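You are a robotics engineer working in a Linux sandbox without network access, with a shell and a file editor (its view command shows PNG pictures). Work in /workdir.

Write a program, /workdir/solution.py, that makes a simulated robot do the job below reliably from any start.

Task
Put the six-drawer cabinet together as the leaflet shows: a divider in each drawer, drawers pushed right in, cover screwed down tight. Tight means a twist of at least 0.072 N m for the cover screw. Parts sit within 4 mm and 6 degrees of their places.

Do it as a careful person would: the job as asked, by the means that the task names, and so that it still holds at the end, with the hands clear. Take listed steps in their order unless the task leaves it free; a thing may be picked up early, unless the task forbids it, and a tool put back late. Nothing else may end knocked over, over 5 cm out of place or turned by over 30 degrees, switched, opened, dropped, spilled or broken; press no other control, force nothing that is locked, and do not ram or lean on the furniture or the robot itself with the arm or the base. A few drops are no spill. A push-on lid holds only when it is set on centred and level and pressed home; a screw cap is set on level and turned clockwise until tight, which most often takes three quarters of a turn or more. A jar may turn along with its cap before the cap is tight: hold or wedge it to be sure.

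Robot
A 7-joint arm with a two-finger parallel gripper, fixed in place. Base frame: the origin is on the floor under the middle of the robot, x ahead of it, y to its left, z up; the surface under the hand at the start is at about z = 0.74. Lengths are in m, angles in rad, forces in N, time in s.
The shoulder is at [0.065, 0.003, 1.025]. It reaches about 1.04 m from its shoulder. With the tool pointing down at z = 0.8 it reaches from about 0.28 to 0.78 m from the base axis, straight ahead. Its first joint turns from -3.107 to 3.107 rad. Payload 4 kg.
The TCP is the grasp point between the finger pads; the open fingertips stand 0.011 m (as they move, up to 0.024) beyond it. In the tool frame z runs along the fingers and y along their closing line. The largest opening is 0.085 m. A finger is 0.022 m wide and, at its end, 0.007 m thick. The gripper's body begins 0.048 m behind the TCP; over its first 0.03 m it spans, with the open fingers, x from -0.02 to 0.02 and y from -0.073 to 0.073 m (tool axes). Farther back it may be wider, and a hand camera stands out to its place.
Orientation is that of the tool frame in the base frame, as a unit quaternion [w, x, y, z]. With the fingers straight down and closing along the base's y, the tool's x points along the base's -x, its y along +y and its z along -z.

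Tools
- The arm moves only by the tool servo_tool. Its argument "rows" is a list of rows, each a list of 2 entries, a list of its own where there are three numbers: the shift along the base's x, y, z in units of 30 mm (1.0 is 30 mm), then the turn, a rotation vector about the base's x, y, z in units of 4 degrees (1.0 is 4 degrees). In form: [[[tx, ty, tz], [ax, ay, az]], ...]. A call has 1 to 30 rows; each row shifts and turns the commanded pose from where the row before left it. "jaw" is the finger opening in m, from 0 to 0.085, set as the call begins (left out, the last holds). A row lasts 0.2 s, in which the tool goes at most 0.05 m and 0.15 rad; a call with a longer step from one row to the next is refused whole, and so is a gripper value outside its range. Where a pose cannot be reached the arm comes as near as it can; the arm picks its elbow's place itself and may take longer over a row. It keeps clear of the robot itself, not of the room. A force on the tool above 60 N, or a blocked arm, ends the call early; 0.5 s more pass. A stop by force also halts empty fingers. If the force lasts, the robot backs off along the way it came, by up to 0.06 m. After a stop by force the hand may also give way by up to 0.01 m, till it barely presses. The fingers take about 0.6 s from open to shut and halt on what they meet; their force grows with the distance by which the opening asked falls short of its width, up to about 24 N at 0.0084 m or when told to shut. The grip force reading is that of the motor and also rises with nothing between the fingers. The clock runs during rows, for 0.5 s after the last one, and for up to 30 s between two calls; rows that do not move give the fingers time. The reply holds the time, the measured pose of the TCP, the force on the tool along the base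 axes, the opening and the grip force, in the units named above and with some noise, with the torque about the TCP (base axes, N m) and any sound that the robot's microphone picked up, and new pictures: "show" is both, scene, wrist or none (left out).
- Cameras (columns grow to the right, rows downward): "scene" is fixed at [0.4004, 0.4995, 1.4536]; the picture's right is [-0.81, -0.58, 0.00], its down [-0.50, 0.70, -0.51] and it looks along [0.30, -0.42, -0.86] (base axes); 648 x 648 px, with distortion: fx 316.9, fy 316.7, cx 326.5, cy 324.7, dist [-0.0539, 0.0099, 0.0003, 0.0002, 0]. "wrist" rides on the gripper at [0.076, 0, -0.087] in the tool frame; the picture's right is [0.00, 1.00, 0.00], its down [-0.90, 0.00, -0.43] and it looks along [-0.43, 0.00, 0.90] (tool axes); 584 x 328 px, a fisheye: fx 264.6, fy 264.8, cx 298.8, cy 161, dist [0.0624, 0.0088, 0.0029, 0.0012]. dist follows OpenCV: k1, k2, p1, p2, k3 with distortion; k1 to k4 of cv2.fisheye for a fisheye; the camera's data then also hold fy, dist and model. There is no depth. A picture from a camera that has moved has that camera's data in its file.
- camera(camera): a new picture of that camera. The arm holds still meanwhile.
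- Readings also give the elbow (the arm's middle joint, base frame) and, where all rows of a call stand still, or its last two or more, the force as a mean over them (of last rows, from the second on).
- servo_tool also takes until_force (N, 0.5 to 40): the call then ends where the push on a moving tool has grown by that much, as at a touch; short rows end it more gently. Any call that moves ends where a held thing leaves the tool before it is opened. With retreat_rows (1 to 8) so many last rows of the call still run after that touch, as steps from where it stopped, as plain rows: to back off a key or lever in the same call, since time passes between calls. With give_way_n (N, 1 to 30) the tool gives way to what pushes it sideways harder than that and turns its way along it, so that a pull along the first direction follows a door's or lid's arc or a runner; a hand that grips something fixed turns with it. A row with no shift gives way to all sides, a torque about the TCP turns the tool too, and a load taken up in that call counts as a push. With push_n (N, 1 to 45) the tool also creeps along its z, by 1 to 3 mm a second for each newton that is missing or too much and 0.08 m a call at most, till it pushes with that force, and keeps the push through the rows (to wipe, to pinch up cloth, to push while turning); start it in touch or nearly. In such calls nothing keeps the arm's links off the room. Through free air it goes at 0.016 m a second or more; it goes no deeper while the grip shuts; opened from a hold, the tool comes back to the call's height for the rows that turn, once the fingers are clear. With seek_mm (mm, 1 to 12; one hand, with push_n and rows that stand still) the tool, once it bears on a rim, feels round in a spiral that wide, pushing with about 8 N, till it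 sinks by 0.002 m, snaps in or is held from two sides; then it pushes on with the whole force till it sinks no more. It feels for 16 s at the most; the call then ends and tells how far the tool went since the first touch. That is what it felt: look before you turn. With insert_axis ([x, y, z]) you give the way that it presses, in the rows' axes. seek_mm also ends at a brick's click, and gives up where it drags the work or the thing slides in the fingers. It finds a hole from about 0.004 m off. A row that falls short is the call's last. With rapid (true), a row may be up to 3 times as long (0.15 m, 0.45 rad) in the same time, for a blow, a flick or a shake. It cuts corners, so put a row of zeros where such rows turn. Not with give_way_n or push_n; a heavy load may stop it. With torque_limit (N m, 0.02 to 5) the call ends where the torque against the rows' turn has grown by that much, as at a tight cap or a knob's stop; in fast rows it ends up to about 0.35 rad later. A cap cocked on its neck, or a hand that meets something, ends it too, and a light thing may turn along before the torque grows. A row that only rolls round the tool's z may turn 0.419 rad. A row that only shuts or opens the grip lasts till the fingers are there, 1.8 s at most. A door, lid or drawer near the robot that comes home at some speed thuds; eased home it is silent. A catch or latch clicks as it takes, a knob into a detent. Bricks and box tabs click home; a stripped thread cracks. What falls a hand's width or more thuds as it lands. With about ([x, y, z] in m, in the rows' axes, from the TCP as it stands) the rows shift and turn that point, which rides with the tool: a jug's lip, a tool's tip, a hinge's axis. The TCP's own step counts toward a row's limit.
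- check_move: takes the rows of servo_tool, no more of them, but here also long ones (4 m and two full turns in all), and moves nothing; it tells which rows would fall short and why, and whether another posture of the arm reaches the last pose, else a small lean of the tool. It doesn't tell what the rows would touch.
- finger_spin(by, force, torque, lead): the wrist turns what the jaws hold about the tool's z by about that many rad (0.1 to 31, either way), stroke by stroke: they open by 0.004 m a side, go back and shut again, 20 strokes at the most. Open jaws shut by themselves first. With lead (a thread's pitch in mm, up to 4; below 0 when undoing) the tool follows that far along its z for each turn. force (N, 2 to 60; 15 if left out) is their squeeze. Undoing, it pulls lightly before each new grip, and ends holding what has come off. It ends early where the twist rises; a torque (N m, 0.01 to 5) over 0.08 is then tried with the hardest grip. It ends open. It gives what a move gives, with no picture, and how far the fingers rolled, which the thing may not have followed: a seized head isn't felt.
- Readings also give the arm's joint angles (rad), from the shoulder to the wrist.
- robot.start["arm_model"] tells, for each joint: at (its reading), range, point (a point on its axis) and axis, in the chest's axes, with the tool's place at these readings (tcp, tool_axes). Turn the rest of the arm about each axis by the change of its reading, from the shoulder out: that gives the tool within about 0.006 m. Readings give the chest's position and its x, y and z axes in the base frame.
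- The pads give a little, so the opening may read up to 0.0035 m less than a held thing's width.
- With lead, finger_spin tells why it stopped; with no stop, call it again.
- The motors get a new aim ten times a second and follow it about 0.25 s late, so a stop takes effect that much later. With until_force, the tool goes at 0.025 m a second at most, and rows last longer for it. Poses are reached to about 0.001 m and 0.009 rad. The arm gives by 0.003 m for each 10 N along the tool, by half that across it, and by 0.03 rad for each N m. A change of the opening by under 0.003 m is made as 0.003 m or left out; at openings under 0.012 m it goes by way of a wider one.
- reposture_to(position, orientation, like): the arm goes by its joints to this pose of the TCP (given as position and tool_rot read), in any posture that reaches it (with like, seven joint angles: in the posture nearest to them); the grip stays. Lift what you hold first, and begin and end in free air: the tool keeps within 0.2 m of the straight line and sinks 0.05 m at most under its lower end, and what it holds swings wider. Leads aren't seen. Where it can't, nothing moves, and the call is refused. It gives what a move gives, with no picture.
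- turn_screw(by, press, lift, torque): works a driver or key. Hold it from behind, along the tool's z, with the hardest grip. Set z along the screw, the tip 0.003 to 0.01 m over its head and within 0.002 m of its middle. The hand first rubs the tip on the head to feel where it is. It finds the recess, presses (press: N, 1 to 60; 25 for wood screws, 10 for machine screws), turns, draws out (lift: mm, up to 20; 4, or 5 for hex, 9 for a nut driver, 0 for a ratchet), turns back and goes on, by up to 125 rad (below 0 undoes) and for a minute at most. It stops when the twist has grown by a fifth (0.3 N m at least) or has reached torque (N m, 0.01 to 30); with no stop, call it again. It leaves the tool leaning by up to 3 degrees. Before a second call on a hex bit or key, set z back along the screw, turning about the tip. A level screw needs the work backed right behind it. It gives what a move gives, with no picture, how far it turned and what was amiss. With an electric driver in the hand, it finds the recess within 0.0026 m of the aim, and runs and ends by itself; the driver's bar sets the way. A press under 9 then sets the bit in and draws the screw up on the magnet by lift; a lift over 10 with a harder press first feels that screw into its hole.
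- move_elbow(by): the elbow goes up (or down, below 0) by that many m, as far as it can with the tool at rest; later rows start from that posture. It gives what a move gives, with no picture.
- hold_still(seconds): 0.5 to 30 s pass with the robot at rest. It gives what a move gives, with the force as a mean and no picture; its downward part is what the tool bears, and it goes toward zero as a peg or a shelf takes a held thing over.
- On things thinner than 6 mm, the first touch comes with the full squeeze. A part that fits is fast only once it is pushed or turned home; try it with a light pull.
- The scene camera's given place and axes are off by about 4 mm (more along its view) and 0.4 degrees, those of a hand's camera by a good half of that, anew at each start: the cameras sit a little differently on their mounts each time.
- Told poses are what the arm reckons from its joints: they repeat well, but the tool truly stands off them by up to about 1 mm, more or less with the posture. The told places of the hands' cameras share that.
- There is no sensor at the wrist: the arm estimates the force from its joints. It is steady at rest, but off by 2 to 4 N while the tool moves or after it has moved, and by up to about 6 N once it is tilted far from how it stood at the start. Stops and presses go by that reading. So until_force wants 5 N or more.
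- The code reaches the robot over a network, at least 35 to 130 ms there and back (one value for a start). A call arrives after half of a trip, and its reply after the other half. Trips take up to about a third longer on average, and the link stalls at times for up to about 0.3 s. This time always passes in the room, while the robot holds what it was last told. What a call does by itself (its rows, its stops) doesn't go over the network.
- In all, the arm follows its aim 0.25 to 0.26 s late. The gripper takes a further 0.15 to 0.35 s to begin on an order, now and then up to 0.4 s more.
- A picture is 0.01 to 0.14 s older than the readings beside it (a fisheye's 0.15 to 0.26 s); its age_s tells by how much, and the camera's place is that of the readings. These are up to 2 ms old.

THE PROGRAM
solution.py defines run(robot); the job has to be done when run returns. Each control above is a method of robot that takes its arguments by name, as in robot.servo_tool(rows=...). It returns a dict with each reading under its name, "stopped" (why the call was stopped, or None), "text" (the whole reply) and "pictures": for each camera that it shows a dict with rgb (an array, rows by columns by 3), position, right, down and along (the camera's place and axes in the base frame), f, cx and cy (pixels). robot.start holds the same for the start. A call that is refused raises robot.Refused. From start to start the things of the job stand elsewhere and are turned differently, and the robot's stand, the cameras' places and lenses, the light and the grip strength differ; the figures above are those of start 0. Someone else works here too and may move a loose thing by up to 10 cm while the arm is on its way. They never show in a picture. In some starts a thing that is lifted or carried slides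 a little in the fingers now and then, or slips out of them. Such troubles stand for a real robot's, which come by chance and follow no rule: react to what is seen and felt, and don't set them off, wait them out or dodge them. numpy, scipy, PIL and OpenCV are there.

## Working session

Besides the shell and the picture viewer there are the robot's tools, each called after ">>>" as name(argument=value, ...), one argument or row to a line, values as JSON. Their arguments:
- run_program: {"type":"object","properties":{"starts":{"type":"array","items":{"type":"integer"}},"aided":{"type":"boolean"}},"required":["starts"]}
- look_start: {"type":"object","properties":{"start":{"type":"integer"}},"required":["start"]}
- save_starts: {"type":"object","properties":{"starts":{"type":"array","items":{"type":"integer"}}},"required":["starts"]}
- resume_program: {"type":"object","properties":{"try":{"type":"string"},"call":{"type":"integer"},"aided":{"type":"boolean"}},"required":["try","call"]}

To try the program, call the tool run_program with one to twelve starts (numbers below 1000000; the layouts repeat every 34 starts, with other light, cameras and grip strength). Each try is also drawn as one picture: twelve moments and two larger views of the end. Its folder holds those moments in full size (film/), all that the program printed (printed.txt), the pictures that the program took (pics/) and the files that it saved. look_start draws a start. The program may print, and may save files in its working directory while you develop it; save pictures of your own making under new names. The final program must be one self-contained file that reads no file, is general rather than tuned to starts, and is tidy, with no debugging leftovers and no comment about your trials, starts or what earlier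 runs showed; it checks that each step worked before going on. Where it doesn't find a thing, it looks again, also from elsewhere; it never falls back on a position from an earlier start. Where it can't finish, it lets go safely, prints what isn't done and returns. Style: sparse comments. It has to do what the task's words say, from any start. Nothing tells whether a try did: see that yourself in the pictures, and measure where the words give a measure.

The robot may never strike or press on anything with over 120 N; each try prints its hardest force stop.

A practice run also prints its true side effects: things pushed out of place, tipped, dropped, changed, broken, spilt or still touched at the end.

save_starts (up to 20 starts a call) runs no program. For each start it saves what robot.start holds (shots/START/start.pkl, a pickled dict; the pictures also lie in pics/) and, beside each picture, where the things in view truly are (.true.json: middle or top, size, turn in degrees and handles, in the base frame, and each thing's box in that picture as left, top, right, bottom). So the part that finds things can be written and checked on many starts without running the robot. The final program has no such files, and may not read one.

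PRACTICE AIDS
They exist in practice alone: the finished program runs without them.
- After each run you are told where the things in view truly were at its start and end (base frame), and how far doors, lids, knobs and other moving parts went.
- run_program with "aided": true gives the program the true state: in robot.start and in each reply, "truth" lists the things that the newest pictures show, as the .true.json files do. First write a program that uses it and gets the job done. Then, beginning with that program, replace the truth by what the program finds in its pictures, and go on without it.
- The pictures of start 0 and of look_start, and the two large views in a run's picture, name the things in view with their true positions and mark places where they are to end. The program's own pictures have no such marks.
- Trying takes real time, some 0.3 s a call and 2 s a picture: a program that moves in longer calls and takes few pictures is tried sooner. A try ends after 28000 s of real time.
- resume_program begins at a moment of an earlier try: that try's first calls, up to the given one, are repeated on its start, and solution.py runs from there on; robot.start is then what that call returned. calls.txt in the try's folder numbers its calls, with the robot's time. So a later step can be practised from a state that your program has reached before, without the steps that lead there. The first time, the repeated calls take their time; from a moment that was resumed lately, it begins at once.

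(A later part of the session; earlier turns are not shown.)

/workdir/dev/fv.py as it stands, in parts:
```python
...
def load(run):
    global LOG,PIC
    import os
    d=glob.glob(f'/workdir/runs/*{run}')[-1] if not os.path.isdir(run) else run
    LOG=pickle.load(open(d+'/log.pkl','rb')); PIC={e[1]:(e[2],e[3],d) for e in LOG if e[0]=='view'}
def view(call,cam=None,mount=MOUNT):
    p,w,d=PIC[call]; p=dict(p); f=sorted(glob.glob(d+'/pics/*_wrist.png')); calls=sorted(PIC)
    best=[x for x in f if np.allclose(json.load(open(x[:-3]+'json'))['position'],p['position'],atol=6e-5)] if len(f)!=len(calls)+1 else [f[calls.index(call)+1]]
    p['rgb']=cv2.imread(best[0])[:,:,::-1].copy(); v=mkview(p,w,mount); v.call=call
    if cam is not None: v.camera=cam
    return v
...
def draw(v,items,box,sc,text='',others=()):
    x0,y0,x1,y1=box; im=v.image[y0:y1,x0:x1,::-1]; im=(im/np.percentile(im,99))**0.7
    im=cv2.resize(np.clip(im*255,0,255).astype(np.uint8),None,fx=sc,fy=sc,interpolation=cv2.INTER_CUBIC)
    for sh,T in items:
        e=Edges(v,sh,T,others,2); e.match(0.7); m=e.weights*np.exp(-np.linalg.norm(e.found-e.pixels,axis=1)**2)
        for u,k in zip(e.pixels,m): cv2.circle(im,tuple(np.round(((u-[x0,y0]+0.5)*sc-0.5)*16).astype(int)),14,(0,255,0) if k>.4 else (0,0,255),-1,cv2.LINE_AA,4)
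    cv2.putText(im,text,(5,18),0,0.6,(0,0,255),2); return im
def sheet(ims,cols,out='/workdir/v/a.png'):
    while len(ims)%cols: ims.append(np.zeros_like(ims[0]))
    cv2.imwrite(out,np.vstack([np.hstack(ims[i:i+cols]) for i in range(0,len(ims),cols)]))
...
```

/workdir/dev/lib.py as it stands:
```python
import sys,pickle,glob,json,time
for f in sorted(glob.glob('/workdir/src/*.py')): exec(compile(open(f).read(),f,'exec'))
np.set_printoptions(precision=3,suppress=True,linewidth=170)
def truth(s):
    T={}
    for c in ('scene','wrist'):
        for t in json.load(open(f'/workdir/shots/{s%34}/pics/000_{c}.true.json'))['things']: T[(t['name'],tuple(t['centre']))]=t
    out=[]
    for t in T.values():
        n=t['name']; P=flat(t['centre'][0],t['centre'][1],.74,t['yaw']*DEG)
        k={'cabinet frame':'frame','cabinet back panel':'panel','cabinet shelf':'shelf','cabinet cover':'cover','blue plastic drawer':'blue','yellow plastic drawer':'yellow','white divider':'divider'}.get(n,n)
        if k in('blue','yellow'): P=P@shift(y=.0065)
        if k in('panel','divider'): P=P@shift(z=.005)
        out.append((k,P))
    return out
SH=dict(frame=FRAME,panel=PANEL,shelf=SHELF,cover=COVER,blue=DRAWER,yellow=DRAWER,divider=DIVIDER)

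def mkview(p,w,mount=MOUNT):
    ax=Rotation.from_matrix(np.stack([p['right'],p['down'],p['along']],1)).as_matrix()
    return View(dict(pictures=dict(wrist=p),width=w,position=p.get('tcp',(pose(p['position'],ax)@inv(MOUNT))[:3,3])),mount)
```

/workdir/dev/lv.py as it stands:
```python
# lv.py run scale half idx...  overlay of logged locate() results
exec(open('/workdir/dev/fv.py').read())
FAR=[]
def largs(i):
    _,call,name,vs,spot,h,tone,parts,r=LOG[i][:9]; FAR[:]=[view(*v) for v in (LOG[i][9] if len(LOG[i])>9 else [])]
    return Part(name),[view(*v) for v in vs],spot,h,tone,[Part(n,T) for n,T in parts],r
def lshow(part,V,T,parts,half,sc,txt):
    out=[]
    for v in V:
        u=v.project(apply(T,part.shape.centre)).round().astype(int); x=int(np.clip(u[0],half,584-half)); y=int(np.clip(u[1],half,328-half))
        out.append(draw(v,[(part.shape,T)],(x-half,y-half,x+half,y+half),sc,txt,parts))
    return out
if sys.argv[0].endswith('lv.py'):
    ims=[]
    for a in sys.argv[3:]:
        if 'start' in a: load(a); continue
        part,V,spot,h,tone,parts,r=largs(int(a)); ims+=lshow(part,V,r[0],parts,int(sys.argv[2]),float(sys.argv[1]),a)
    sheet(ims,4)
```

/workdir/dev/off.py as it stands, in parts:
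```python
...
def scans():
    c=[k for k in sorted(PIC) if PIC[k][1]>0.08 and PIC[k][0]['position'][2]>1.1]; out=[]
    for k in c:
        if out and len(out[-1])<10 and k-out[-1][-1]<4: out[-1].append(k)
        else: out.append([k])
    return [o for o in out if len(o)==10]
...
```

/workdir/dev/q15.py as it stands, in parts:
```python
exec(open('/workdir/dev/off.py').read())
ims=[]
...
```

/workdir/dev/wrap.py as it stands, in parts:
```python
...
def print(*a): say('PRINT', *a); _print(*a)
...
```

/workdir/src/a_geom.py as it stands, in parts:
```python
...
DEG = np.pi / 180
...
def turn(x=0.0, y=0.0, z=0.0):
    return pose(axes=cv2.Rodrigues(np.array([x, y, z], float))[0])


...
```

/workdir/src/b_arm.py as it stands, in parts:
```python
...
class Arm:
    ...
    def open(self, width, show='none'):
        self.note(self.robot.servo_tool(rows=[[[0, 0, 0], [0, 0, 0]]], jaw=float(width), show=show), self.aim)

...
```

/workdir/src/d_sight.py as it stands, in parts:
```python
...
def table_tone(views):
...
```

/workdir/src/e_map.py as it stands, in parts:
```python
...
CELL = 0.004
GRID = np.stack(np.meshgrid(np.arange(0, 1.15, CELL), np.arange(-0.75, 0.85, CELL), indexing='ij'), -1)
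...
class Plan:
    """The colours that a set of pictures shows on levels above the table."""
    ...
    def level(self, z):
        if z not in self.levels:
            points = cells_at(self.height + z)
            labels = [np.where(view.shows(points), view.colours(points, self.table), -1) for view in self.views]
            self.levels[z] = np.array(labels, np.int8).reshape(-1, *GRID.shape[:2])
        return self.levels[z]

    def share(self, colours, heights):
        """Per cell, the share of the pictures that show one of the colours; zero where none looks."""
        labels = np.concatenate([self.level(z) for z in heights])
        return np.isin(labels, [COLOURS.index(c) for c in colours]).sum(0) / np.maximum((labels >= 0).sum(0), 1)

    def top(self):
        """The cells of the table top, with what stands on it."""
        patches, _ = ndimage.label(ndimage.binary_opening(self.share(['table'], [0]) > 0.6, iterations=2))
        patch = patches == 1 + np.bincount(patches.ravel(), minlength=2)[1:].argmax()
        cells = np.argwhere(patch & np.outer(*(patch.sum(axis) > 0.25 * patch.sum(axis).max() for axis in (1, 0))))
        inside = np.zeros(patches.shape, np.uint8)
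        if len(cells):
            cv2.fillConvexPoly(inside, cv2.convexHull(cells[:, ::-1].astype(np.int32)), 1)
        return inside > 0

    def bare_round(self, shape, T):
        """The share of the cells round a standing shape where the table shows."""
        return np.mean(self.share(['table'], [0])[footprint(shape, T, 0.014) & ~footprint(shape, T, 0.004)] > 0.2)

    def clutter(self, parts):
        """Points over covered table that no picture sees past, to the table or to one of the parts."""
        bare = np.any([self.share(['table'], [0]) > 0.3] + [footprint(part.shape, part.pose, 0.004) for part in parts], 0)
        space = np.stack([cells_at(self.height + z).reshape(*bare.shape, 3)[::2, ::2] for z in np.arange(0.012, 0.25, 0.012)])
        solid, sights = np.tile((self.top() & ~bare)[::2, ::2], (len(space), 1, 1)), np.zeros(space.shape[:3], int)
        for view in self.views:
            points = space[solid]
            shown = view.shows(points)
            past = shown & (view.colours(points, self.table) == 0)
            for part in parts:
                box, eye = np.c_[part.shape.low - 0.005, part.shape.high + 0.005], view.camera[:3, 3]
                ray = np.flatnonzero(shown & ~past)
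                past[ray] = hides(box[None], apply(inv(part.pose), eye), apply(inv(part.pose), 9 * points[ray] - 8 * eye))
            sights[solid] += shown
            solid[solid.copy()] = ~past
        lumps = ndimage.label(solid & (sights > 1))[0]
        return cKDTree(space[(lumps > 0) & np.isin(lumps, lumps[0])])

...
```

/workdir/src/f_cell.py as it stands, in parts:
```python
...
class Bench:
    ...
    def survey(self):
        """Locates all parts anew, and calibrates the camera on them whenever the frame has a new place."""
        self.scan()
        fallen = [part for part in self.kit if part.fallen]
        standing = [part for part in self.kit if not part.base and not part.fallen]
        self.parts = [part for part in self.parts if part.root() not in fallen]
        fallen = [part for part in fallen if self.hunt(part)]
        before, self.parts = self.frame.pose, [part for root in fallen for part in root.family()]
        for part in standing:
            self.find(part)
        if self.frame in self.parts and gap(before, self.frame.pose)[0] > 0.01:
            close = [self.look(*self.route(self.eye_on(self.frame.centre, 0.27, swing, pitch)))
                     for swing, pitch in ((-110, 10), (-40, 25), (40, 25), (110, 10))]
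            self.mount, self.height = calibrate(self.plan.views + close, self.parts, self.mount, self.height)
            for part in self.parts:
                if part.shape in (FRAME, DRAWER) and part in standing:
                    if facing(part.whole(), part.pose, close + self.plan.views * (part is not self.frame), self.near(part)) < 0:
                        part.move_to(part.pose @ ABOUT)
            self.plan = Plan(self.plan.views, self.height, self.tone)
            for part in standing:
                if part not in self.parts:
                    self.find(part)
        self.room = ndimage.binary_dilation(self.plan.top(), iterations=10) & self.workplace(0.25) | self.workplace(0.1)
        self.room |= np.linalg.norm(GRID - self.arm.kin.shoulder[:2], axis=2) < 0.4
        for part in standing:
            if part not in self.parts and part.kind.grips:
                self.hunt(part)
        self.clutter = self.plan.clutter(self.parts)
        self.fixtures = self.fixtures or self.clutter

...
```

```bash
cd /workdir && dev/r.sh '029*' | cut -c1-900; sed -n 250,272p src/d_sight.py; cat dev/s.sh dev/fv.py dev/off.py; ls dev runs | tr '\n' ' '
```

```text
== 029_start10

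 16 LOCATE 46 shelf at [274.3, -12.6, 841.3] up [0.98, 0.1, 0.18] merit 0.15 
 17 ! servo_tool z222  out of reach, approached as far as the arm can: row 23 ( 
 18 !! hunt the arm was stopped: it fell short 
 35 LOCATE 99 shelf at [288.6, -193.6, 768.3] up [0.09, -0.01, -1.0] merit 0.12 
 35 !! install no frame is to be seen 
 51 LOCATE 148 shelf at [291.8, -37.8, 837.1] up [-1.0, 0.01, -0.0] merit 0.08 
 56 LOCATE 163 shelf at [682.7, -20.2, 756.3] up [-0.0, 0.01, 1.0] merit 0.61 <56 transfer shelf 0 w3 c0.23 (3, 255, 0)> [she] 
 68 !! install no frame is to be seen [bac] T110:94 [blu] [blu] [blu] [div] T192:56 [div] [div] [she] [yel] [yel] 
 270 ! servo_tool z156 stopped in row 4: the held thing left the tool; the comma 
 270 !! insert the yellow drawer has slipped out 
 286 LOCATE 890 yellow drawer at [504.7, 338.0, 755.5] up [0.01, 0.01, 1.0] merit 0.67 [yel] <314 transfer yellow drawer 0 w52 c0.12 (0, 255, 1)> [yel] [yel] [div] 
 346 ! servo_tool z151 stopped in row 4: the held thing left the tool; the comma 
 346 !! insert the divider has slipped out 
 362 LOCATE 1127 divider at [807.1, 133.5, 749.0] up [-0.01, 0.69, 0.73] merit 0.42 
 368 LOCATE 1144 divider at [548.9, 169.2, 758.0] up [0.01, -0.04, 1.0] merit 0.61 [div] T380:94 [div] [div] [cov] ly0.82 <447 transfer screw 0 w18 c0.31 (1, 270, 0)> [scr] ly0.8 ly0.75 [scr] ly0.81 taps5 h8.1 s14.9 h7.9 s14.9 h4.0 s7.67! h3.2 s4.99 ly0.69 ly0.81 <580 transfer screw 0 w8 c0.33 (0, 150, 0)> [scr] ly0.77 ly0.75 [scr] ly0.83 taps4 h8.4 s14.9 h5.9 s14.9 h3.9 s14.3 h3.1 s8.74 
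 690 !! tighten the fingers have missed the screw h3.4 s5.76! h3.0 s4.99 
  731  2345 PRINT The cabinet is assembled. 
  731  2345 cpu 224
== 029_start7
[bac] [blu] [blu] 
 60 !! take the blue drawer is not taken 
 77 LOCATE 235 blue drawer at [725.8, 234.0, 755.0] up [0.02, 0.01, -1.0] merit 0.62 
 77 !! fetch the blue drawer cannot be taken 
 96 LOCATE 290 blue drawer at [725.9, 234.1, 754.8] up [0.03, 0.01, -1.0] merit 0.64 
 96 !! fetch the blue drawer cannot be taken 
 114 LOCATE 343 blue drawer at [725.9, 234.0, 755.0] up [0.03, 0.01, -1.0] merit 0.63 
 114 !! fetch the blue drawer cannot be taken 
 132 LOCATE 396 blue drawer at [726.0, 234.0, 754.8] up [0.03, 0.01, -1.0] merit 0.61 
 132 !! fetch the blue drawer cannot be taken 
 151 LOCATE 451 blue drawer at [713.3, 236.4, 756.1] up [-0.08, -0.01, -1.0] merit 0.58 <151 transfer blue drawer 1 w3 c0.28 (3, 45, 1)> [blu] 
 171 LOCATE 504 blue drawer at [660.7, 248.4, 796.3] up [-0.0, -1.0, -0.0] merit 0.57 <171 transfer blue drawer 0 w3 c0.16 (3, 315, 0)> [blu] [blu] [blu] [div] [div] [div] 
 270 !! insert the divider is not in the hand as meant <270 put_back> [div] 
 303 !! insert the divider is not in the hand as meant <303 put_back> T311:50 
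 312 ! servo_tool z41 stopped in row 3: it sank and bears again, or is held from [div] [she] [yel] [yel] [yel] [div] [div] [div] [cov] ly0.79 ly0.79 ly0.7 ly0.74 ly0.6 ly0.57 <507 transfer screw 0 w18 c0.44 (1, 255, 1)> [scr] ly0.87 
 515 !! take the screw is not taken ly0.65 ly0.53 ly0.8 ly0.59 ly0.67 ly0.67 [scr] ly0.81 taps3 h7.5 s14.6 h4.6 s14.6 h3.2 s8.79! h2.6 s4.99 ly0.57 ly0.71 ly0.7 ly0.64 ly0.7 ly0.79 <678 transfer screw 0 w18 c0.60 (1, 255, 1)> [scr] ly0.86 
 691 !! take the screw is not taken ly0.7 ly0.69 ly0.71 ly0.7 ly0.68 ly0.67 <740 transfer screw 0 w8 c0.33 (0, 150, 0)> [scr] ly0.68 
 749 !! take the screw is not taken ly0.66 ly0.66 ly0.62 ly0.62 ly0.7 ly0.57 [scr] ly0.68 
 801 !! take the arm was stopped: it fell short ly0.6 ly0.66 ly0.72 ly0.69 ly0.73 ly0.73 <849 transfer screw 0 w8 c0.26 (0, 210, 0)> [scr] ly0.75 
 859 !! take the screw is not taken ly0.71 ly0.69 ly0.66 ly0.63 ly0.64 ly0.62 <907 transfer screw 0 w8 c0.43 (0, 180, 0)> [scr] ly0.7 
 910 !! take the screw is not where it was ly0.64 ly0.71 ly0.73 ly0.68 ly0.67 ly0.69 [scr] ly0.68 
 962 !! take the screw is not where it was ly0.61 ly0.68 ly0.73 ly0.71 ly0.71 ly0.65 <1009 transfer screw 0 w8 c0.54 (0, 195, 0)> [scr] ly0.68 
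 1025 !! take the screw is not taken ly0.54 ly0.73 ly0.72 ly0.66 ly0.69 ly0.68 <1073 transfer screw 0 w8 c0.54 (0, 195, 0)> [scr] ly0.68 
 1090 !! take the screw is not taken ly0.69 ly0.65 ly0.7 ly0.71 ly0.69 ly0.68 <1140 transfer screw 0 w8 c0.54 (0, 195, 0)> [scr] ly0.69 
 1157 !! take the screw is not taken ly0.72 ly0.66 ly0.79 ly0.66 ly0.62 ly0.7 <1206 transfer screw 0 w18 c0.44 (1, 255, 1)> [scr] ly0.85 ly0.81 [scr] ly0.84 taps1 h7.5 s14.9 h6.4 T1269:115 s14.9 h4.1 s10.2 h3.5 s9.19 h3.0 s8.32 h2.9 s3.05! h3.5 T1317:115 s4.99 
 1321  4728 PRINT The cabinet is assembled. 
 1321  4728 cpu 698
== 029_start8
[bac] [blu] [blu] [blu] [div] [div] [div] [she] [yel] 
 165 ! servo_tool z74 stopped in row 5: the held thing left the tool; the comman 
 165 !! take the yellow drawer has slipped out 
 182 LOCATE 588 yellow drawer at [686.3, 326.5, 755.7] up [0.02, -0.0, 1.0] merit 0.62 [yel] [yel] <232 transfer yellow drawer 0 w52 c0.10 (0, 285, 0)> [yel] [yel] [div] [div] T324:96 T340:96 
 342 !! insert the divider does not go in <342 put_back> [div] [div] [cov] [scr] taps3 h8.0 s14.9 h6.2 s14.9 h4.3 s8.84! h3.2 s4.99 ly0.8 [scr] ly0.83 taps1 h8.2 s14.9 h6.4 s8.86 h4.7 s13.4 h3.0 s14.9 h3.1 s14.9 h3.0 s14.9 h3.0 s11.8 h3.1 s2.86! h3.1 s2.51! 
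  653  2140 PRINT The cabinet is assembled. 
  653  2140 cpu 88
== 029_start9
[bac] T32:158 [blu] [blu] <95 transfer blue drawer 0 w3 c0.09 (5, 195, 0)> [blu] [blu] [div] [div] [div] [she] [yel] [yel] <236 transfer yellow drawer 0 w52 c0.14 (0, 300, 0)> [yel] [yel] [div] 
 268 !! insert the divider has slid in the fingers <268 put_back> T272:50 
 273 ! servo_tool z42 stopped in row 3: it sank and bears again, or is held from [div] [div] [div] [cov] [scr] taps2 h7.8 s14.6 h5.8 s14.6 h4.0 s8.62! h3.2 s0.03! ly0.8 <450 transfer screw 0 w18 c0.45 (1, 300, 1)> [scr] ly0.79 
 457 !! take the screw is not taken ly0.7 ly0.83 <493 transfer screw 0 w18 c0.45 (1, 300, 1)> [scr] ly0.78 
 500 !! take the screw is not taken ly0.84 <531 transfer screw 0 w18 c0.45 (1, 300, 1)> [scr] ly0.72 
 540 !! take the screw is not taken ly0.79 ly0.72 
  579  1662 END ) ~^^^^^^^^^^^^ File "solution.py", line 1751, in find_screw T, match = lying_screw(views, spot) ~~~~~~~~~~~^^^^^^^^^^^^^ File "solution.py", line 2023, in lying_screw r = _ls(*a); say(' lying', apply(r[0], SCREW.centre)[:2].round(4).tolist(), round(np.arctan2(r[0][1, 2], r[0][0, 2]) / DEG), round(float(r[1]), 2)); return r ~~~~~^^^^^^^^^^^^^^^^^^^^ File "solution.py", line 41, in apply return 
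  579  1662 cpu 150

def facing(shape, T, views, others=()):
    """By how much the pictures favour the pose over the same turned about."""
    return support(shape.marks(), T, views, others) - support(shape.marks(), T @ ABOUT, views, others)


def calibrate(views, known, mount, height):
    """Adjusts the camera's mount, the table's height, the parts' poses and the arm's small errors to one another."""
    pairs, parts = [], [part for part in known if not part.base]
    for (i, view), (j, part) in itertools.product(enumerate(views), enumerate(parts)):
        others = [other for other in known if other is not part]
        if view.shows(apply(part.pose, part.shape.corners)).sum() >= 4:
            T, share, count = fit(part.shape, part.pose, [view], slack(9, 9, 4, rz=4), others=others)
            if share > 0.35 and count > 60:
                pairs.append((i, j, T, others))
    doubt = np.concatenate([slack(3, 3, 3, 0.3, 0.3, 0.3), [0.5 * MM]] + [slack(0.4, 0.4, 0.4, 0.04, 0.04, 0.04)] * len(views)
                           + [slack(30, 30, 0, rz=20)] * len(parts))
    state, tools, places = np.zeros(len(doubt)), [view.tool for view in views], [part.pose for part in parts]
    sets = [Edges(views[i], parts[j].shape, T, others, 2) for i, j, T, others in pairs]
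    pads = [Edges(view, PADS, fit(PADS, view.tool, [view], slack(5, 5, 8))[0], (), 2) for view in views[::2]]
    for spread in (8, 3, 1.5, 1.0, 0.7, 0.7):
        if spread < 1.5:
            sets = [Edges(views[i], parts[j].shape, parts[j].pose, others, 2 * spread) for i, j, _, others in pairs]
#!/bin/bash
# short summary of runs
for d in "$@"; do for r in /workdir/runs/$d; do echo "== $(basename $r)"; grep -E "${G:-MISHAP|  !|REFUSED|Error|Mishap:|fetch|cpu}" $r/log.txt | grep -vE 'MISHAP in (install|fetch)' | cut -c1-${W:-130} | head -${N:-14}; done; done
# fv.py run scale cols box(x0,y0,x1,y1|auto|full) idx...   overlay logged fits (cN = plain picture of call N)
exec(open('/workdir/dev/lib.py').read())
def load(run):
    global LOG,PIC
    import os
    d=glob.glob(f'/workdir/runs/*{run}')[-1] if not os.path.isdir(run) else run
    LOG=pickle.load(open(d+'/log.pkl','rb')); PIC={e[1]:(e[2],e[3],d) for e in LOG if e[0]=='view'}
def view(call,cam=None,mount=MOUNT):
    p,w,d=PIC[call]; p=dict(p); f=sorted(glob.glob(d+'/pics/*_wrist.png')); calls=sorted(PIC)
    best=[x for x in f if np.allclose(json.load(open(x[:-3]+'json'))['position'],p['position'],atol=6e-5)] if len(f)!=len(calls)+1 else [f[calls.index(call)+1]]
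    p['rgb']=cv2.imread(best[0])[:,:,::-1].copy(); v=mkview(p,w,mount); v.call=call
    if cam is not None: v.camera=cam
    return v
class O:
    def __init__(s,n,T): s.shape=globals()[n]; s.pose=T
def args(i):
    _,call,n,T,vs,doubt,pivot,oth,r=LOG[i]
    if isinstance(n,str): sh=globals()[n]
    else: sh=copy.copy(FRAME); sh.boxes,sh.points,sh.tangents=n
    return sh,T,[view(*v) for v in vs],doubt,pivot,[O(*o) for o in oth],r
def draw(v,items,box,sc,text='',others=()):
    x0,y0,x1,y1=box; im=v.image[y0:y1,x0:x1,::-1]; im=(im/np.percentile(im,99))**0.7
    im=cv2.resize(np.clip(im*255,0,255).astype(np.uint8),None,fx=sc,fy=sc,interpolation=cv2.INTER_CUBIC)
    for sh,T in items:
        e=Edges(v,sh,T,others,2); e.match(0.7); m=e.weights*np.exp(-np.linalg.norm(e.found-e.pixels,axis=1)**2)
        for u,k in zip(e.pixels,m): cv2.circle(im,tuple(np.round(((u-[x0,y0]+0.5)*sc-0.5)*16).astype(int)),14,(0,255,0) if k>.4 else (0,0,255),-1,cv2.LINE_AA,4)
    cv2.putText(im,text,(5,18),0,0.6,(0,0,255),2); return im
def sheet(ims,cols,out='/workdir/v/a.png'):
    while len(ims)%cols: ims.append(np.zeros_like(ims[0]))
    cv2.imwrite(out,np.vstack([np.hstack(ims[i:i+cols]) for i in range(0,len(ims),cols)]))
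if __name__=='__main__' and sys.argv[0].endswith('fv.py'):
    load(sys.argv[1]); sc=float(sys.argv[2]); box=(0,0,584,328) if sys.argv[4]=='full' else tuple(map(int,sys.argv[4].split(','))); ims=[]
    for a in sys.argv[5:]:
        if a[0]=='c': ims.append(draw(view(int(a[1:])),[],box,sc,a))
        else:
            A=[args(int(i)) for i in a.split('+')]; ims.append(draw(A[0][2][0],[(q[0],q[6][0]) for q in A],box,sc,a,A[0][5] if len(A)==1 else ()))
    sheet(ims,int(sys.argv[3]))
# offline Job from a logged snapshot: J=job(run, call)
exec(open('/workdir/dev/lv.py').read())
_w=open('/workdir/dev/wrap.py').read(); exec(_w[_w.index('def unsnap'):_w.index('_sv2 =')])
class Fake:
    Refused=KeyError
    def __init__(s,n): s.start=pickle.load(open(f'/workdir/shots/{n%34}/start.pkl','rb'))
def scans():
    c=[k for k in sorted(PIC) if PIC[k][1]>0.08 and PIC[k][0]['position'][2]>1.1]; out=[]
    for k in c:
        if out and len(out[-1])<10 and k-out[-1][-1]<4: out[-1].append(k)
        else: out.append([k])
    return [o for o in out if len(o)==10]
def job(run,call):
    load(run); S=[e for e in LOG if e[0]=='snap' and e[1]<=call][-1][2]
    J=unsnap(Fake(int(run.split('start')[1])),S); sc=[o for o in scans() if o[0]<=call][-1]
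    J.plan=Plan([view(c,None,J.mount) for c in sc],J.height,J.tone); J.clutter=J.plan.clutter(J.parts); return J
dev: base.py base2.py c1.py c2.py c3.py c4.py c5.py c6.py cam.py e1.py e2.py e3.py ends.py fix0.pkl fix1.pkl fix2.pkl fv.py grid.py kin.py lib.py lv.py m1.py m10.py m2.py m3.py m4.py m5.py m6.py m7.py m8.py m9.py meas.py mont.py off.py q1.py q10.py q11.py q12.py q13.py q14.py q15.py q2.py q3.py q4.py q5.py q6.py q7.py q8.py q9.py r.sh s.sh st13.py tab.py tab2.py up.py vw.py wrap.py  runs: 002_start1 004_start0 005_start0 006_start0 006_start1 006_start2 006_start3 006_start4 006_start5 007_start2 008_start2 009_start0 010_start0 010_start2 011_start0 011_start1 012_start0 013_start0 014_start0 015_start0 016_start0 017_start0 018_start0 019_start0 020_start0 021_start0 022_start0 022_start1 023_start0 024_start0 024_start1 025_start0 025_start3 026_start4 026_start5 027_start6 027_start7 027_start8 027_start9 028_start7 028_start8 029_start10 029_start7 029_start8 029_start9 
```

```bash
cd /workdir && grep -E "found|calibrate|LOCATE|MISHAP" runs/029_start10/log.txt | head -20 | cut -c1-420; ls runs/029_start10; python dev/fv.py 029_start10 0.8 4 full c1 c2 c3 c4 c5 c6 c7 c8 c9 c10 2>&1 | tail -3
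```

```text
  16    73 LOCATE 46 shelf spot [344.0, -78.0, 796.0] at [274.3, -12.6, 841.3] up [0.98, 0.1, 0.18] merit 0.15 6s
  18    86   MISHAP in hunt the arm was stopped: it fell short
  18    86 found frame 0.20(0,0,0) cover 0.72(431,-170,91) blue  0.25(0,0,0) blue  0.25(0,0,0) blue  0.25(0,0,0) yello 0.00(0,0,0) yello 0.00(0,0,0) yello 0.00(0,0,0) rack 0.20(0,0,0) stand 0.60(622,-254,101) shelf 0.22(0,0,0)
  35   159 LOCATE 99 shelf spot [368.0, -238.0, 754.0] at [288.6, -193.6, 768.3] up [0.09, -0.01, -1.0] merit 0.12 6s
  35   159 found frame 0.20(0,0,0) cover 0.80(431,-168,92) blue  0.26(0,0,0) blue  0.26(0,0,0) blue  0.26(0,0,0) yello 0.00(0,0,0) yello 0.00(0,0,0) yello 0.00(0,0,0) rack 0.16(0,0,0) stand 0.57(623,-254,101) shelf 0.27(0,0,0)
  35   159   MISHAP in install no frame is to be seen
  51   238 LOCATE 148 shelf spot [336.0, -118.0, 808.0] at [291.8, -37.8, 837.1] up [-1.0, 0.01, -0.0] merit 0.08 7s
  56   266 LOCATE 163 shelf spot [648.0, -54.0, 748.0] at [682.7, -20.2, 756.3] up [-0.0, 0.01, 1.0] merit 0.61 5s
  56   266 found frame 0.20(0,0,0) cover 0.69(431,-168,91) blue  0.23(0,0,0) blue  0.23(0,0,0) blue  0.23(0,0,0) yello 0.00(0,0,0) yello 0.00(0,0,0) yello 0.00(0,0,0) rack 0.19(0,0,0) stand 0.60(622,-254,101) shelf 0.19(0,0,0)
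  68   302   MISHAP in install no frame is to be seen
  85   356 calibrate (-0.6 1.2 0.3 | -0.1 -0.1 -0.1) 0.7394
  85   356 found frame 0.69(457,31,9) cover 0.77(431,-168,92) blue  0.57(497,258,-87) blue  0.61(694,372,-79) blue  0.53(476,475,-9) yello 0.63(638,490,94) yello 0.57(535,341,-90) yello 0.62(627,268,-90) rack 0.69(500,163,-83) stand 0.59(622,-254,101) shelf 0.61(642,-90,-166)
 270   741   MISHAP in insert the yellow drawer has slipped out
 286   791 LOCATE 890 yellow drawer spot [512.0, 338.0, 765.0] at [504.7, 338.0, 755.5] up [0.01, 0.01, 1.0] merit 0.67 7s
 286   791 found frame 0.68(456,32,10) cover 0.78(430,-167,92) yello 0.65(636,491,95) rack 0.78(498,164,-83) stand 0.77(621,-253,102)
 314   866 found frame 0.65(455,32,10) cover 0.79(429,-167,92) yello 0.65(636,491,95) rack 0.79(497,164,-83) stand 0.76(620,-253,102)
 346   949   MISHAP in insert the divider has slipped out
 362  1003 LOCATE 1127 divider spot [816.0, 170.0, 753.0] at [807.1, 133.5, 749.0] up [-0.01, 0.69, 0.73] merit 0.42 7s
 368  1040 LOCATE 1144 divider spot [539.0, 157.0, 769.0] at [548.9, 169.2, 758.0] up [0.01, -0.04, 1.0] merit 0.61 4s
 368  1040 found frame 0.64(456,32,10) cover 0.82(430,-167,92) rack 0.78(497,164,-83) stand 0.79(621,-253,102)
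calls.txt
film
film.png
log.pkl
log.txt
pics
printed.txt
solution.py
    p,w,d=PIC[call]; p=dict(p); f=sorted(glob.glob(d+'/pics/*_wrist.png')); calls=sorted(PIC)
          ~~~^^^^^^
KeyError: 1
```

```bash
cd /workdir && cat dev/lib.py; python - <<'E'
exec(open('/workdir/dev/fv.py').read())
load('029_start10'); print(sorted(PIC)[:30])
c=sorted(PIC)[:10]
sheet([draw(view(k),[],(0,0,584,328),0.8,str(k)) for k in c],4)
E
```

```text
import sys,pickle,glob,json,time
for f in sorted(glob.glob('/workdir/src/*.py')): exec(compile(open(f).read(),f,'exec'))
np.set_printoptions(precision=3,suppress=True,linewidth=170)
def truth(s):
    T={}
    for c in ('scene','wrist'):
        for t in json.load(open(f'/workdir/shots/{s%34}/pics/000_{c}.true.json'))['things']: T[(t['name'],tuple(t['centre']))]=t
    out=[]
    for t in T.values():
        n=t['name']; P=flat(t['centre'][0],t['centre'][1],.74,t['yaw']*DEG)
        k={'cabinet frame':'frame','cabinet back panel':'panel','cabinet shelf':'shelf','cabinet cover':'cover','blue plastic drawer':'blue','yellow plastic drawer':'yellow','white divider':'divider'}.get(n,n)
        if k in('blue','yellow'): P=P@shift(y=.0065)
        if k in('panel','divider'): P=P@shift(z=.005)
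        out.append((k,P))
    return out
SH=dict(frame=FRAME,panel=PANEL,shelf=SHELF,cover=COVER,blue=DRAWER,yellow=DRAWER,divider=DIVIDER)

def mkview(p,w,mount=MOUNT):
    ax=Rotation.from_matrix(np.stack([p['right'],p['down'],p['along']],1)).as_matrix()
    return View(dict(pictures=dict(wrist=p),width=w,position=p.get('tcp',(pose(p['position'],ax)@inv(MOUNT))[:3,3])),mount)
[2, 3, 4, 5, 6, 7, 8, 9, 10, 11, 12, 13, 14, 16, 21, 22, 23, 24, 25, 26, 27, 28, 29, 30, 32, 33, 34, 35, 37, 38]
```

View /workdir/v/a.png

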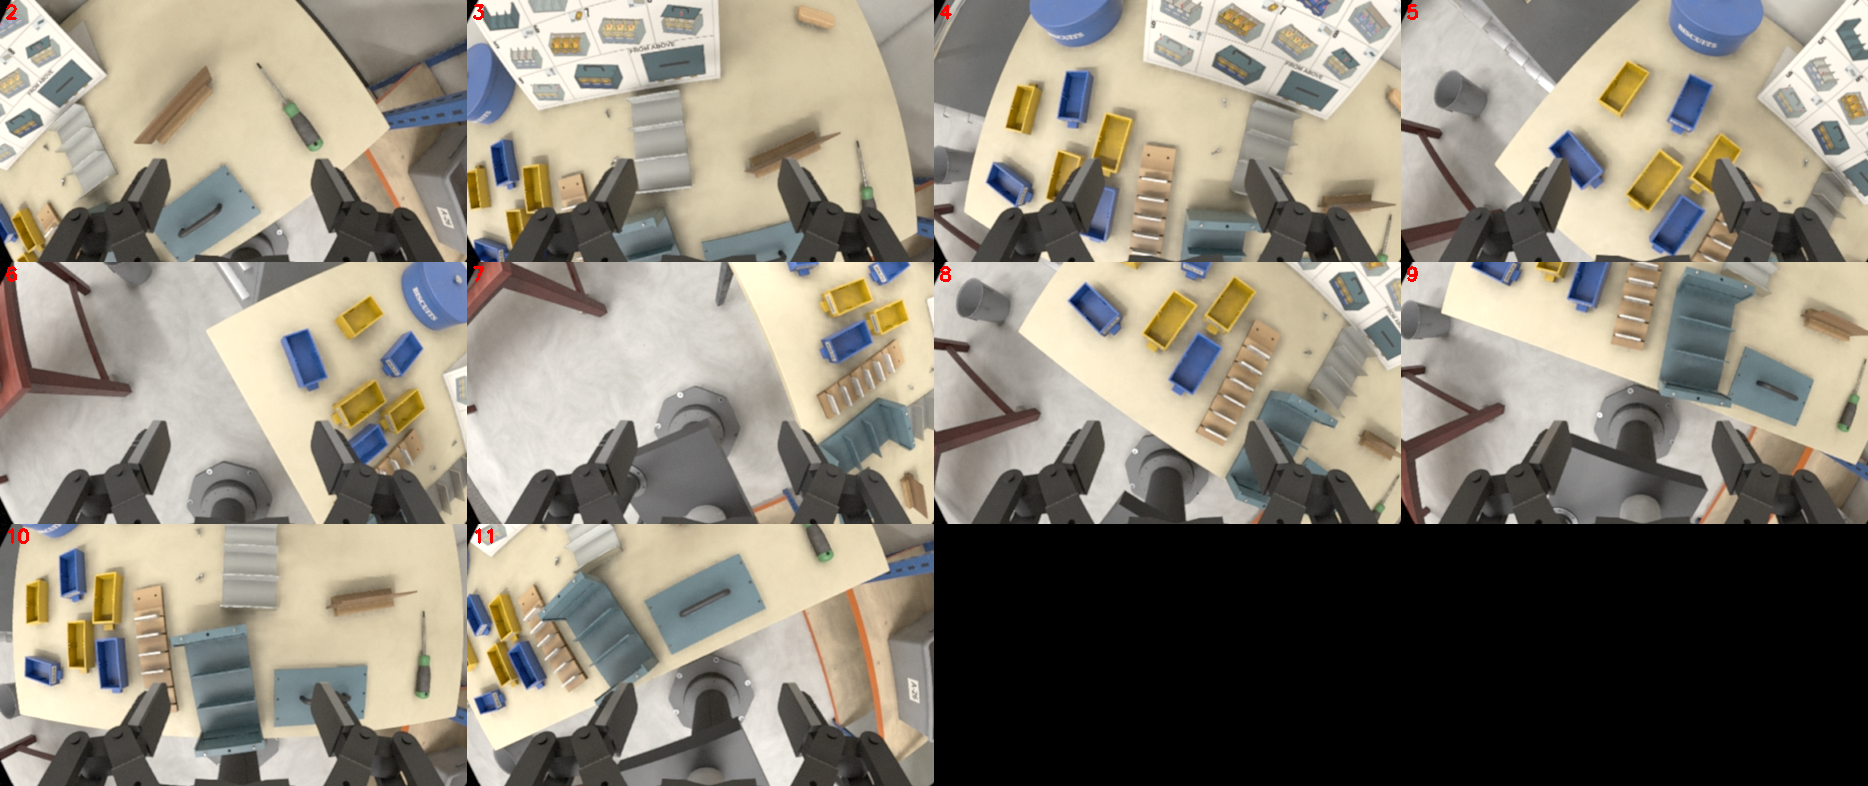

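```bash
cd /workdir && cat > dev/q16.py <<'E'
exec(open('/workdir/dev/off.py').read())
ims=[]
for d in sys.argv[1:]:
    load(d); sc=scans()
    if not sc: continue
    V=[view(c) for c in sc[0]]; P=Plan(V,0.74,table_tone(V))
    s=P.share(['table'],[0]); im=np.dstack([s*255]*3).astype(np.uint8)
    c,_=cv2.findContours(np.uint8(P.top()),cv2.RETR_EXTERNAL,cv2.CHAIN_APPROX_NONE); cv2.drawContours(im,c,-1,(0,0,255),1)
    im=im[::-1,::-1].copy(); cv2.putText(im,d,(5,18),0,0.6,(0,255,0),2); ims.append(im)
sheet(ims,4)
E
python dev/q16.py 029_start10 029_start9 029_start8 029_start7 027_start6 026_start5 026_start4 025_start3 024_start0 024_start1 010_start2
```

```text
(no output)
```

View /workdir/v/a.png

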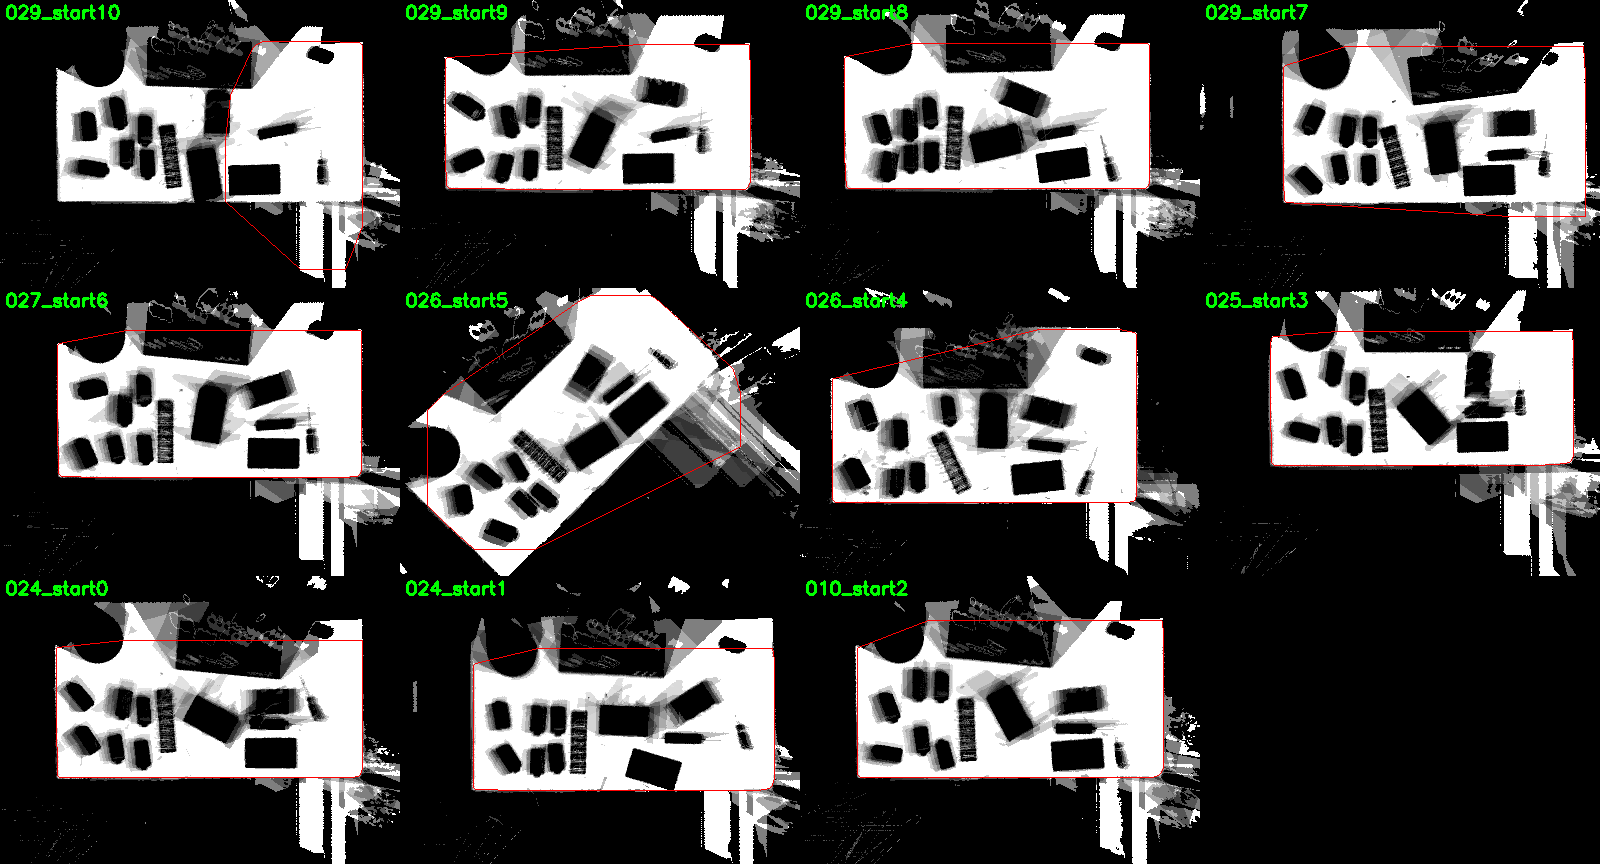

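```bash
cd /workdir && python - <<'E'
import re
p='src/e_map.py'; s=open(p).read()
a=s.index("    def top(self):"); b=s.index("    def bare_round")
s=s[:a]+'''    @functools.cached_property
    def top(self):
        """The cells of the table top with what stands on it: the oblong that shows most table, drawn out to the back."""
        worth = (1.5 * self.share(['table'], [0]) - 0.5) * (self.level(0) >= 0).any(0)
        grid, options = np.stack(np.mgrid[0:1.2:0.012, -0.9:0.9:0.012], -1), []
        for yaw in np.arange(-60, 61, 1.5) * DEG:
            R = turn(z=yaw)[:2, :2]
            sums = ndimage.map_coordinates(worth, ((grid @ R.T - GRID[0, 0]) / CELL).T, order=1).T.cumsum(0).cumsum(1)
            near, far = np.triu_indices(len(sums), 20)
            bands = sums[far] - sums[near]
            gains = bands - np.minimum.accumulate(bands, axis=1)
            band, left = np.unravel_index(gains.argmax(), gains.shape)
            options.append((gains.max(), R, grid[near[band], bands[band, :left + 1].argmin()], grid[far[band], left]))
        _, R, low, high = max(options, key=lambda option: option[0])
        return ((GRID @ R > low) & (GRID @ R < high + [0.15, 0.012])).all(2)

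'''+s[b:]
s=s.replace("self.top()","self.top"); open(p,'w').write(s)
p='src/f_cell.py'; s=open(p).read(); s=s.replace("plan.top()","plan.top"); open(p,'w').write(s)
E
grep -n "top()" src/*.py; sed -i 's/P.top()/P.top/' dev/q16.py; time python dev/q16.py 029_start10 029_start9 029_start8 029_start7 027_start6 026_start5 026_start4 025_start3 024_start0 024_start1 010_start2
```

```text
real	0m17.112s
user	0m25.034s
sys	0m0.471s
```

View /workdir/v/a.png

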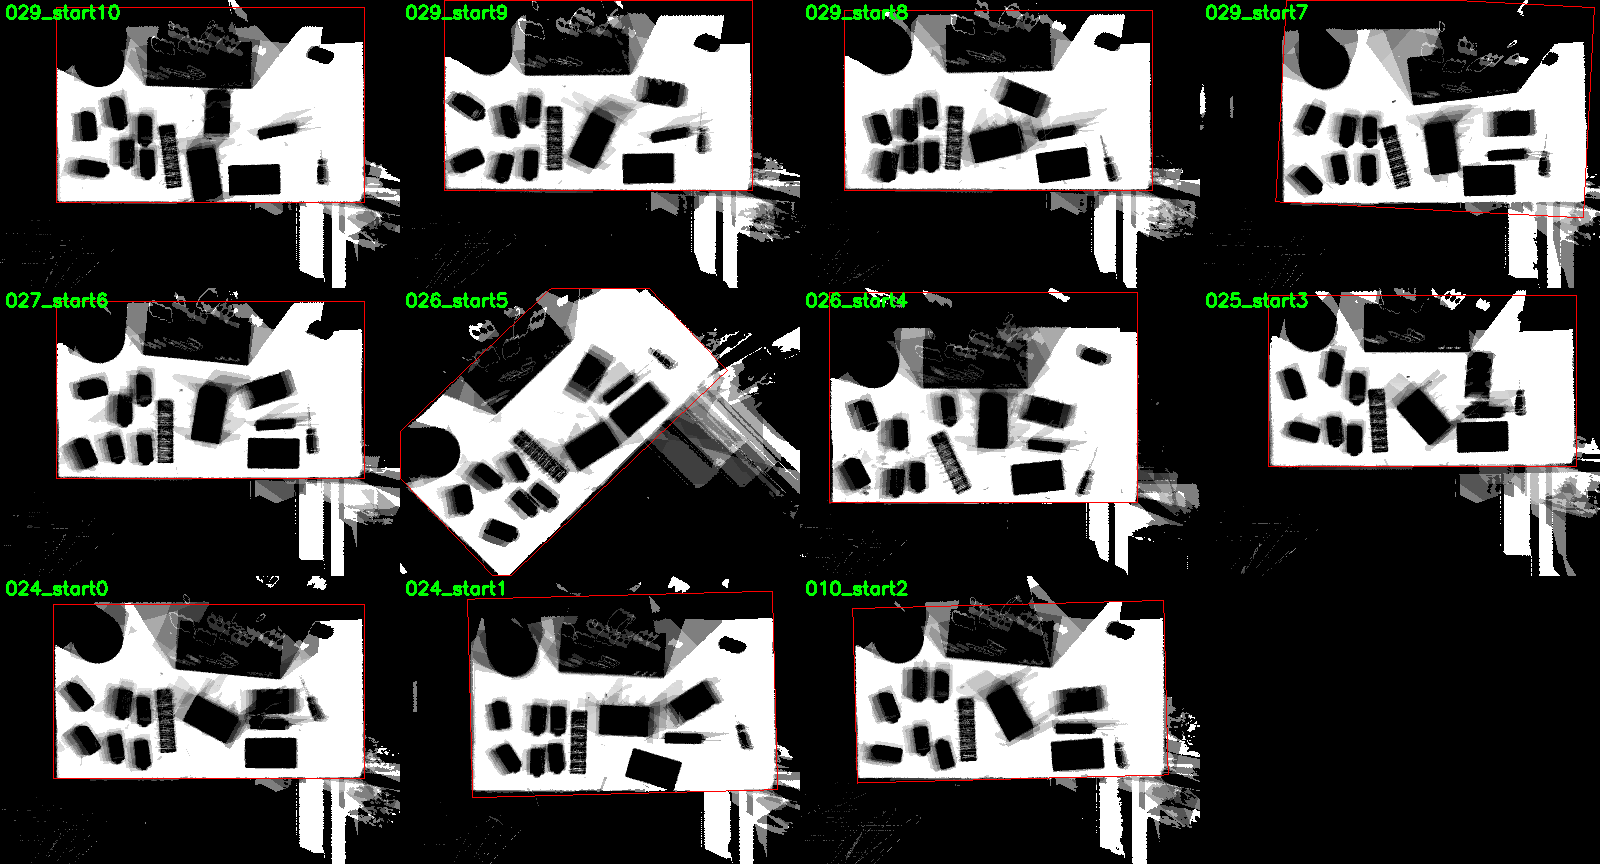

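```bash
cd /workdir && sed -n '/^  4[0-9] /,/^  7[0-9] /p' runs/029_start7/log.txt | cut -c1-260 | head -50
```

```text
  40   129    fit 118 whole16 (-0.1 0.1 0.1 | 0.0 -0.0 0.1) 0.78/718
  40   129    fit 119 FRAME (0.0 -0.1 -0.0 | 0.0 0.0 -0.0) 0.77/645
  40   129    fit 120 PANEL (0.8 0.2 0.0 | -0.0 0.0 -0.1) 0.89/80
  40   129   =>  back panel (0.8 51.7 15.6 | -0.0 0.0 -0.1)
  40   129 take blue drawer w3 c0.00 None
  41   134    fit 125 DRAWER (-0.1 -0.8 -0.9 | -0.0 -0.0 -0.2) 0.69/342
  41   134    facing DRAWER 0.24
  44   139    HELD 133 DRAWER (-0.3 0.0 -0.3 | 0.1 0.5 0.4) 0.71/267
  45   141 insert frame  
  46   146    HELD 139 DRAWER (0.1 -0.1 -0.1 | 0.0 0.2 0.0) 0.73/267
  46   146    fit 140 whole16 (0.0 0.2 0.3 | -0.0 -0.0 0.0) 0.72/384
  46   146    fit 141 FRAME (0.0 -0.0 0.0 | -0.0 -0.0 0.0) 0.74/327
  47   150    HELD 145 DRAWER (0.1 0.0 -0.2 | 0.1 -0.2 0.1) 0.72/266
  47   150    fit 146 whole16 (0.0 -0.1 0.1 | -0.0 -0.0 -0.1) 0.62/434
  47   150    fit 147 FRAME (0.0 -0.2 -0.0 | -0.0 -0.0 -0.0) 0.61/356
  48   151    settle 0.47 -> 0.47 in 0
  50   154    HELD 155 DRAWER (-0.1 -0.1 0.1 | -0.0 -0.1 0.0) 0.68/227
  52   157    HELD 161 DRAWER (-0.1 0.1 0.2 | 0.1 0.1 -0.2) 0.59/218
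  53   158 release frame
  55   161    fit 169 whole26 (-0.1 0.6 -0.4 | -0.0 0.0 -0.0) 0.55/808
  55   161    fit 170 FRAME (-0.1 -0.1 -0.0 | -0.0 0.0 0.0) 0.64/437
  55   161    fit 171 DRAWER (0.5 0.2 -0.0 | -0.0 -0.0 0.1) 0.45/249
  55   161   =>  blue drawer (-56.5 -0.1 15.6 | -0.0 -0.0 0.1)
  55   161 take blue drawer w3 c0.00 None
  56   168    fit 176 DRAWER (0.2 -0.6 -0.4 | -0.0 0.0 -0.2) 0.82/380
  56   168    facing DRAWER 0.31
  59   172 release 
  60   173   MISHAP in take the blue drawer is not taken
  60   173 recover 
  72   201 hunt blue drawer
```

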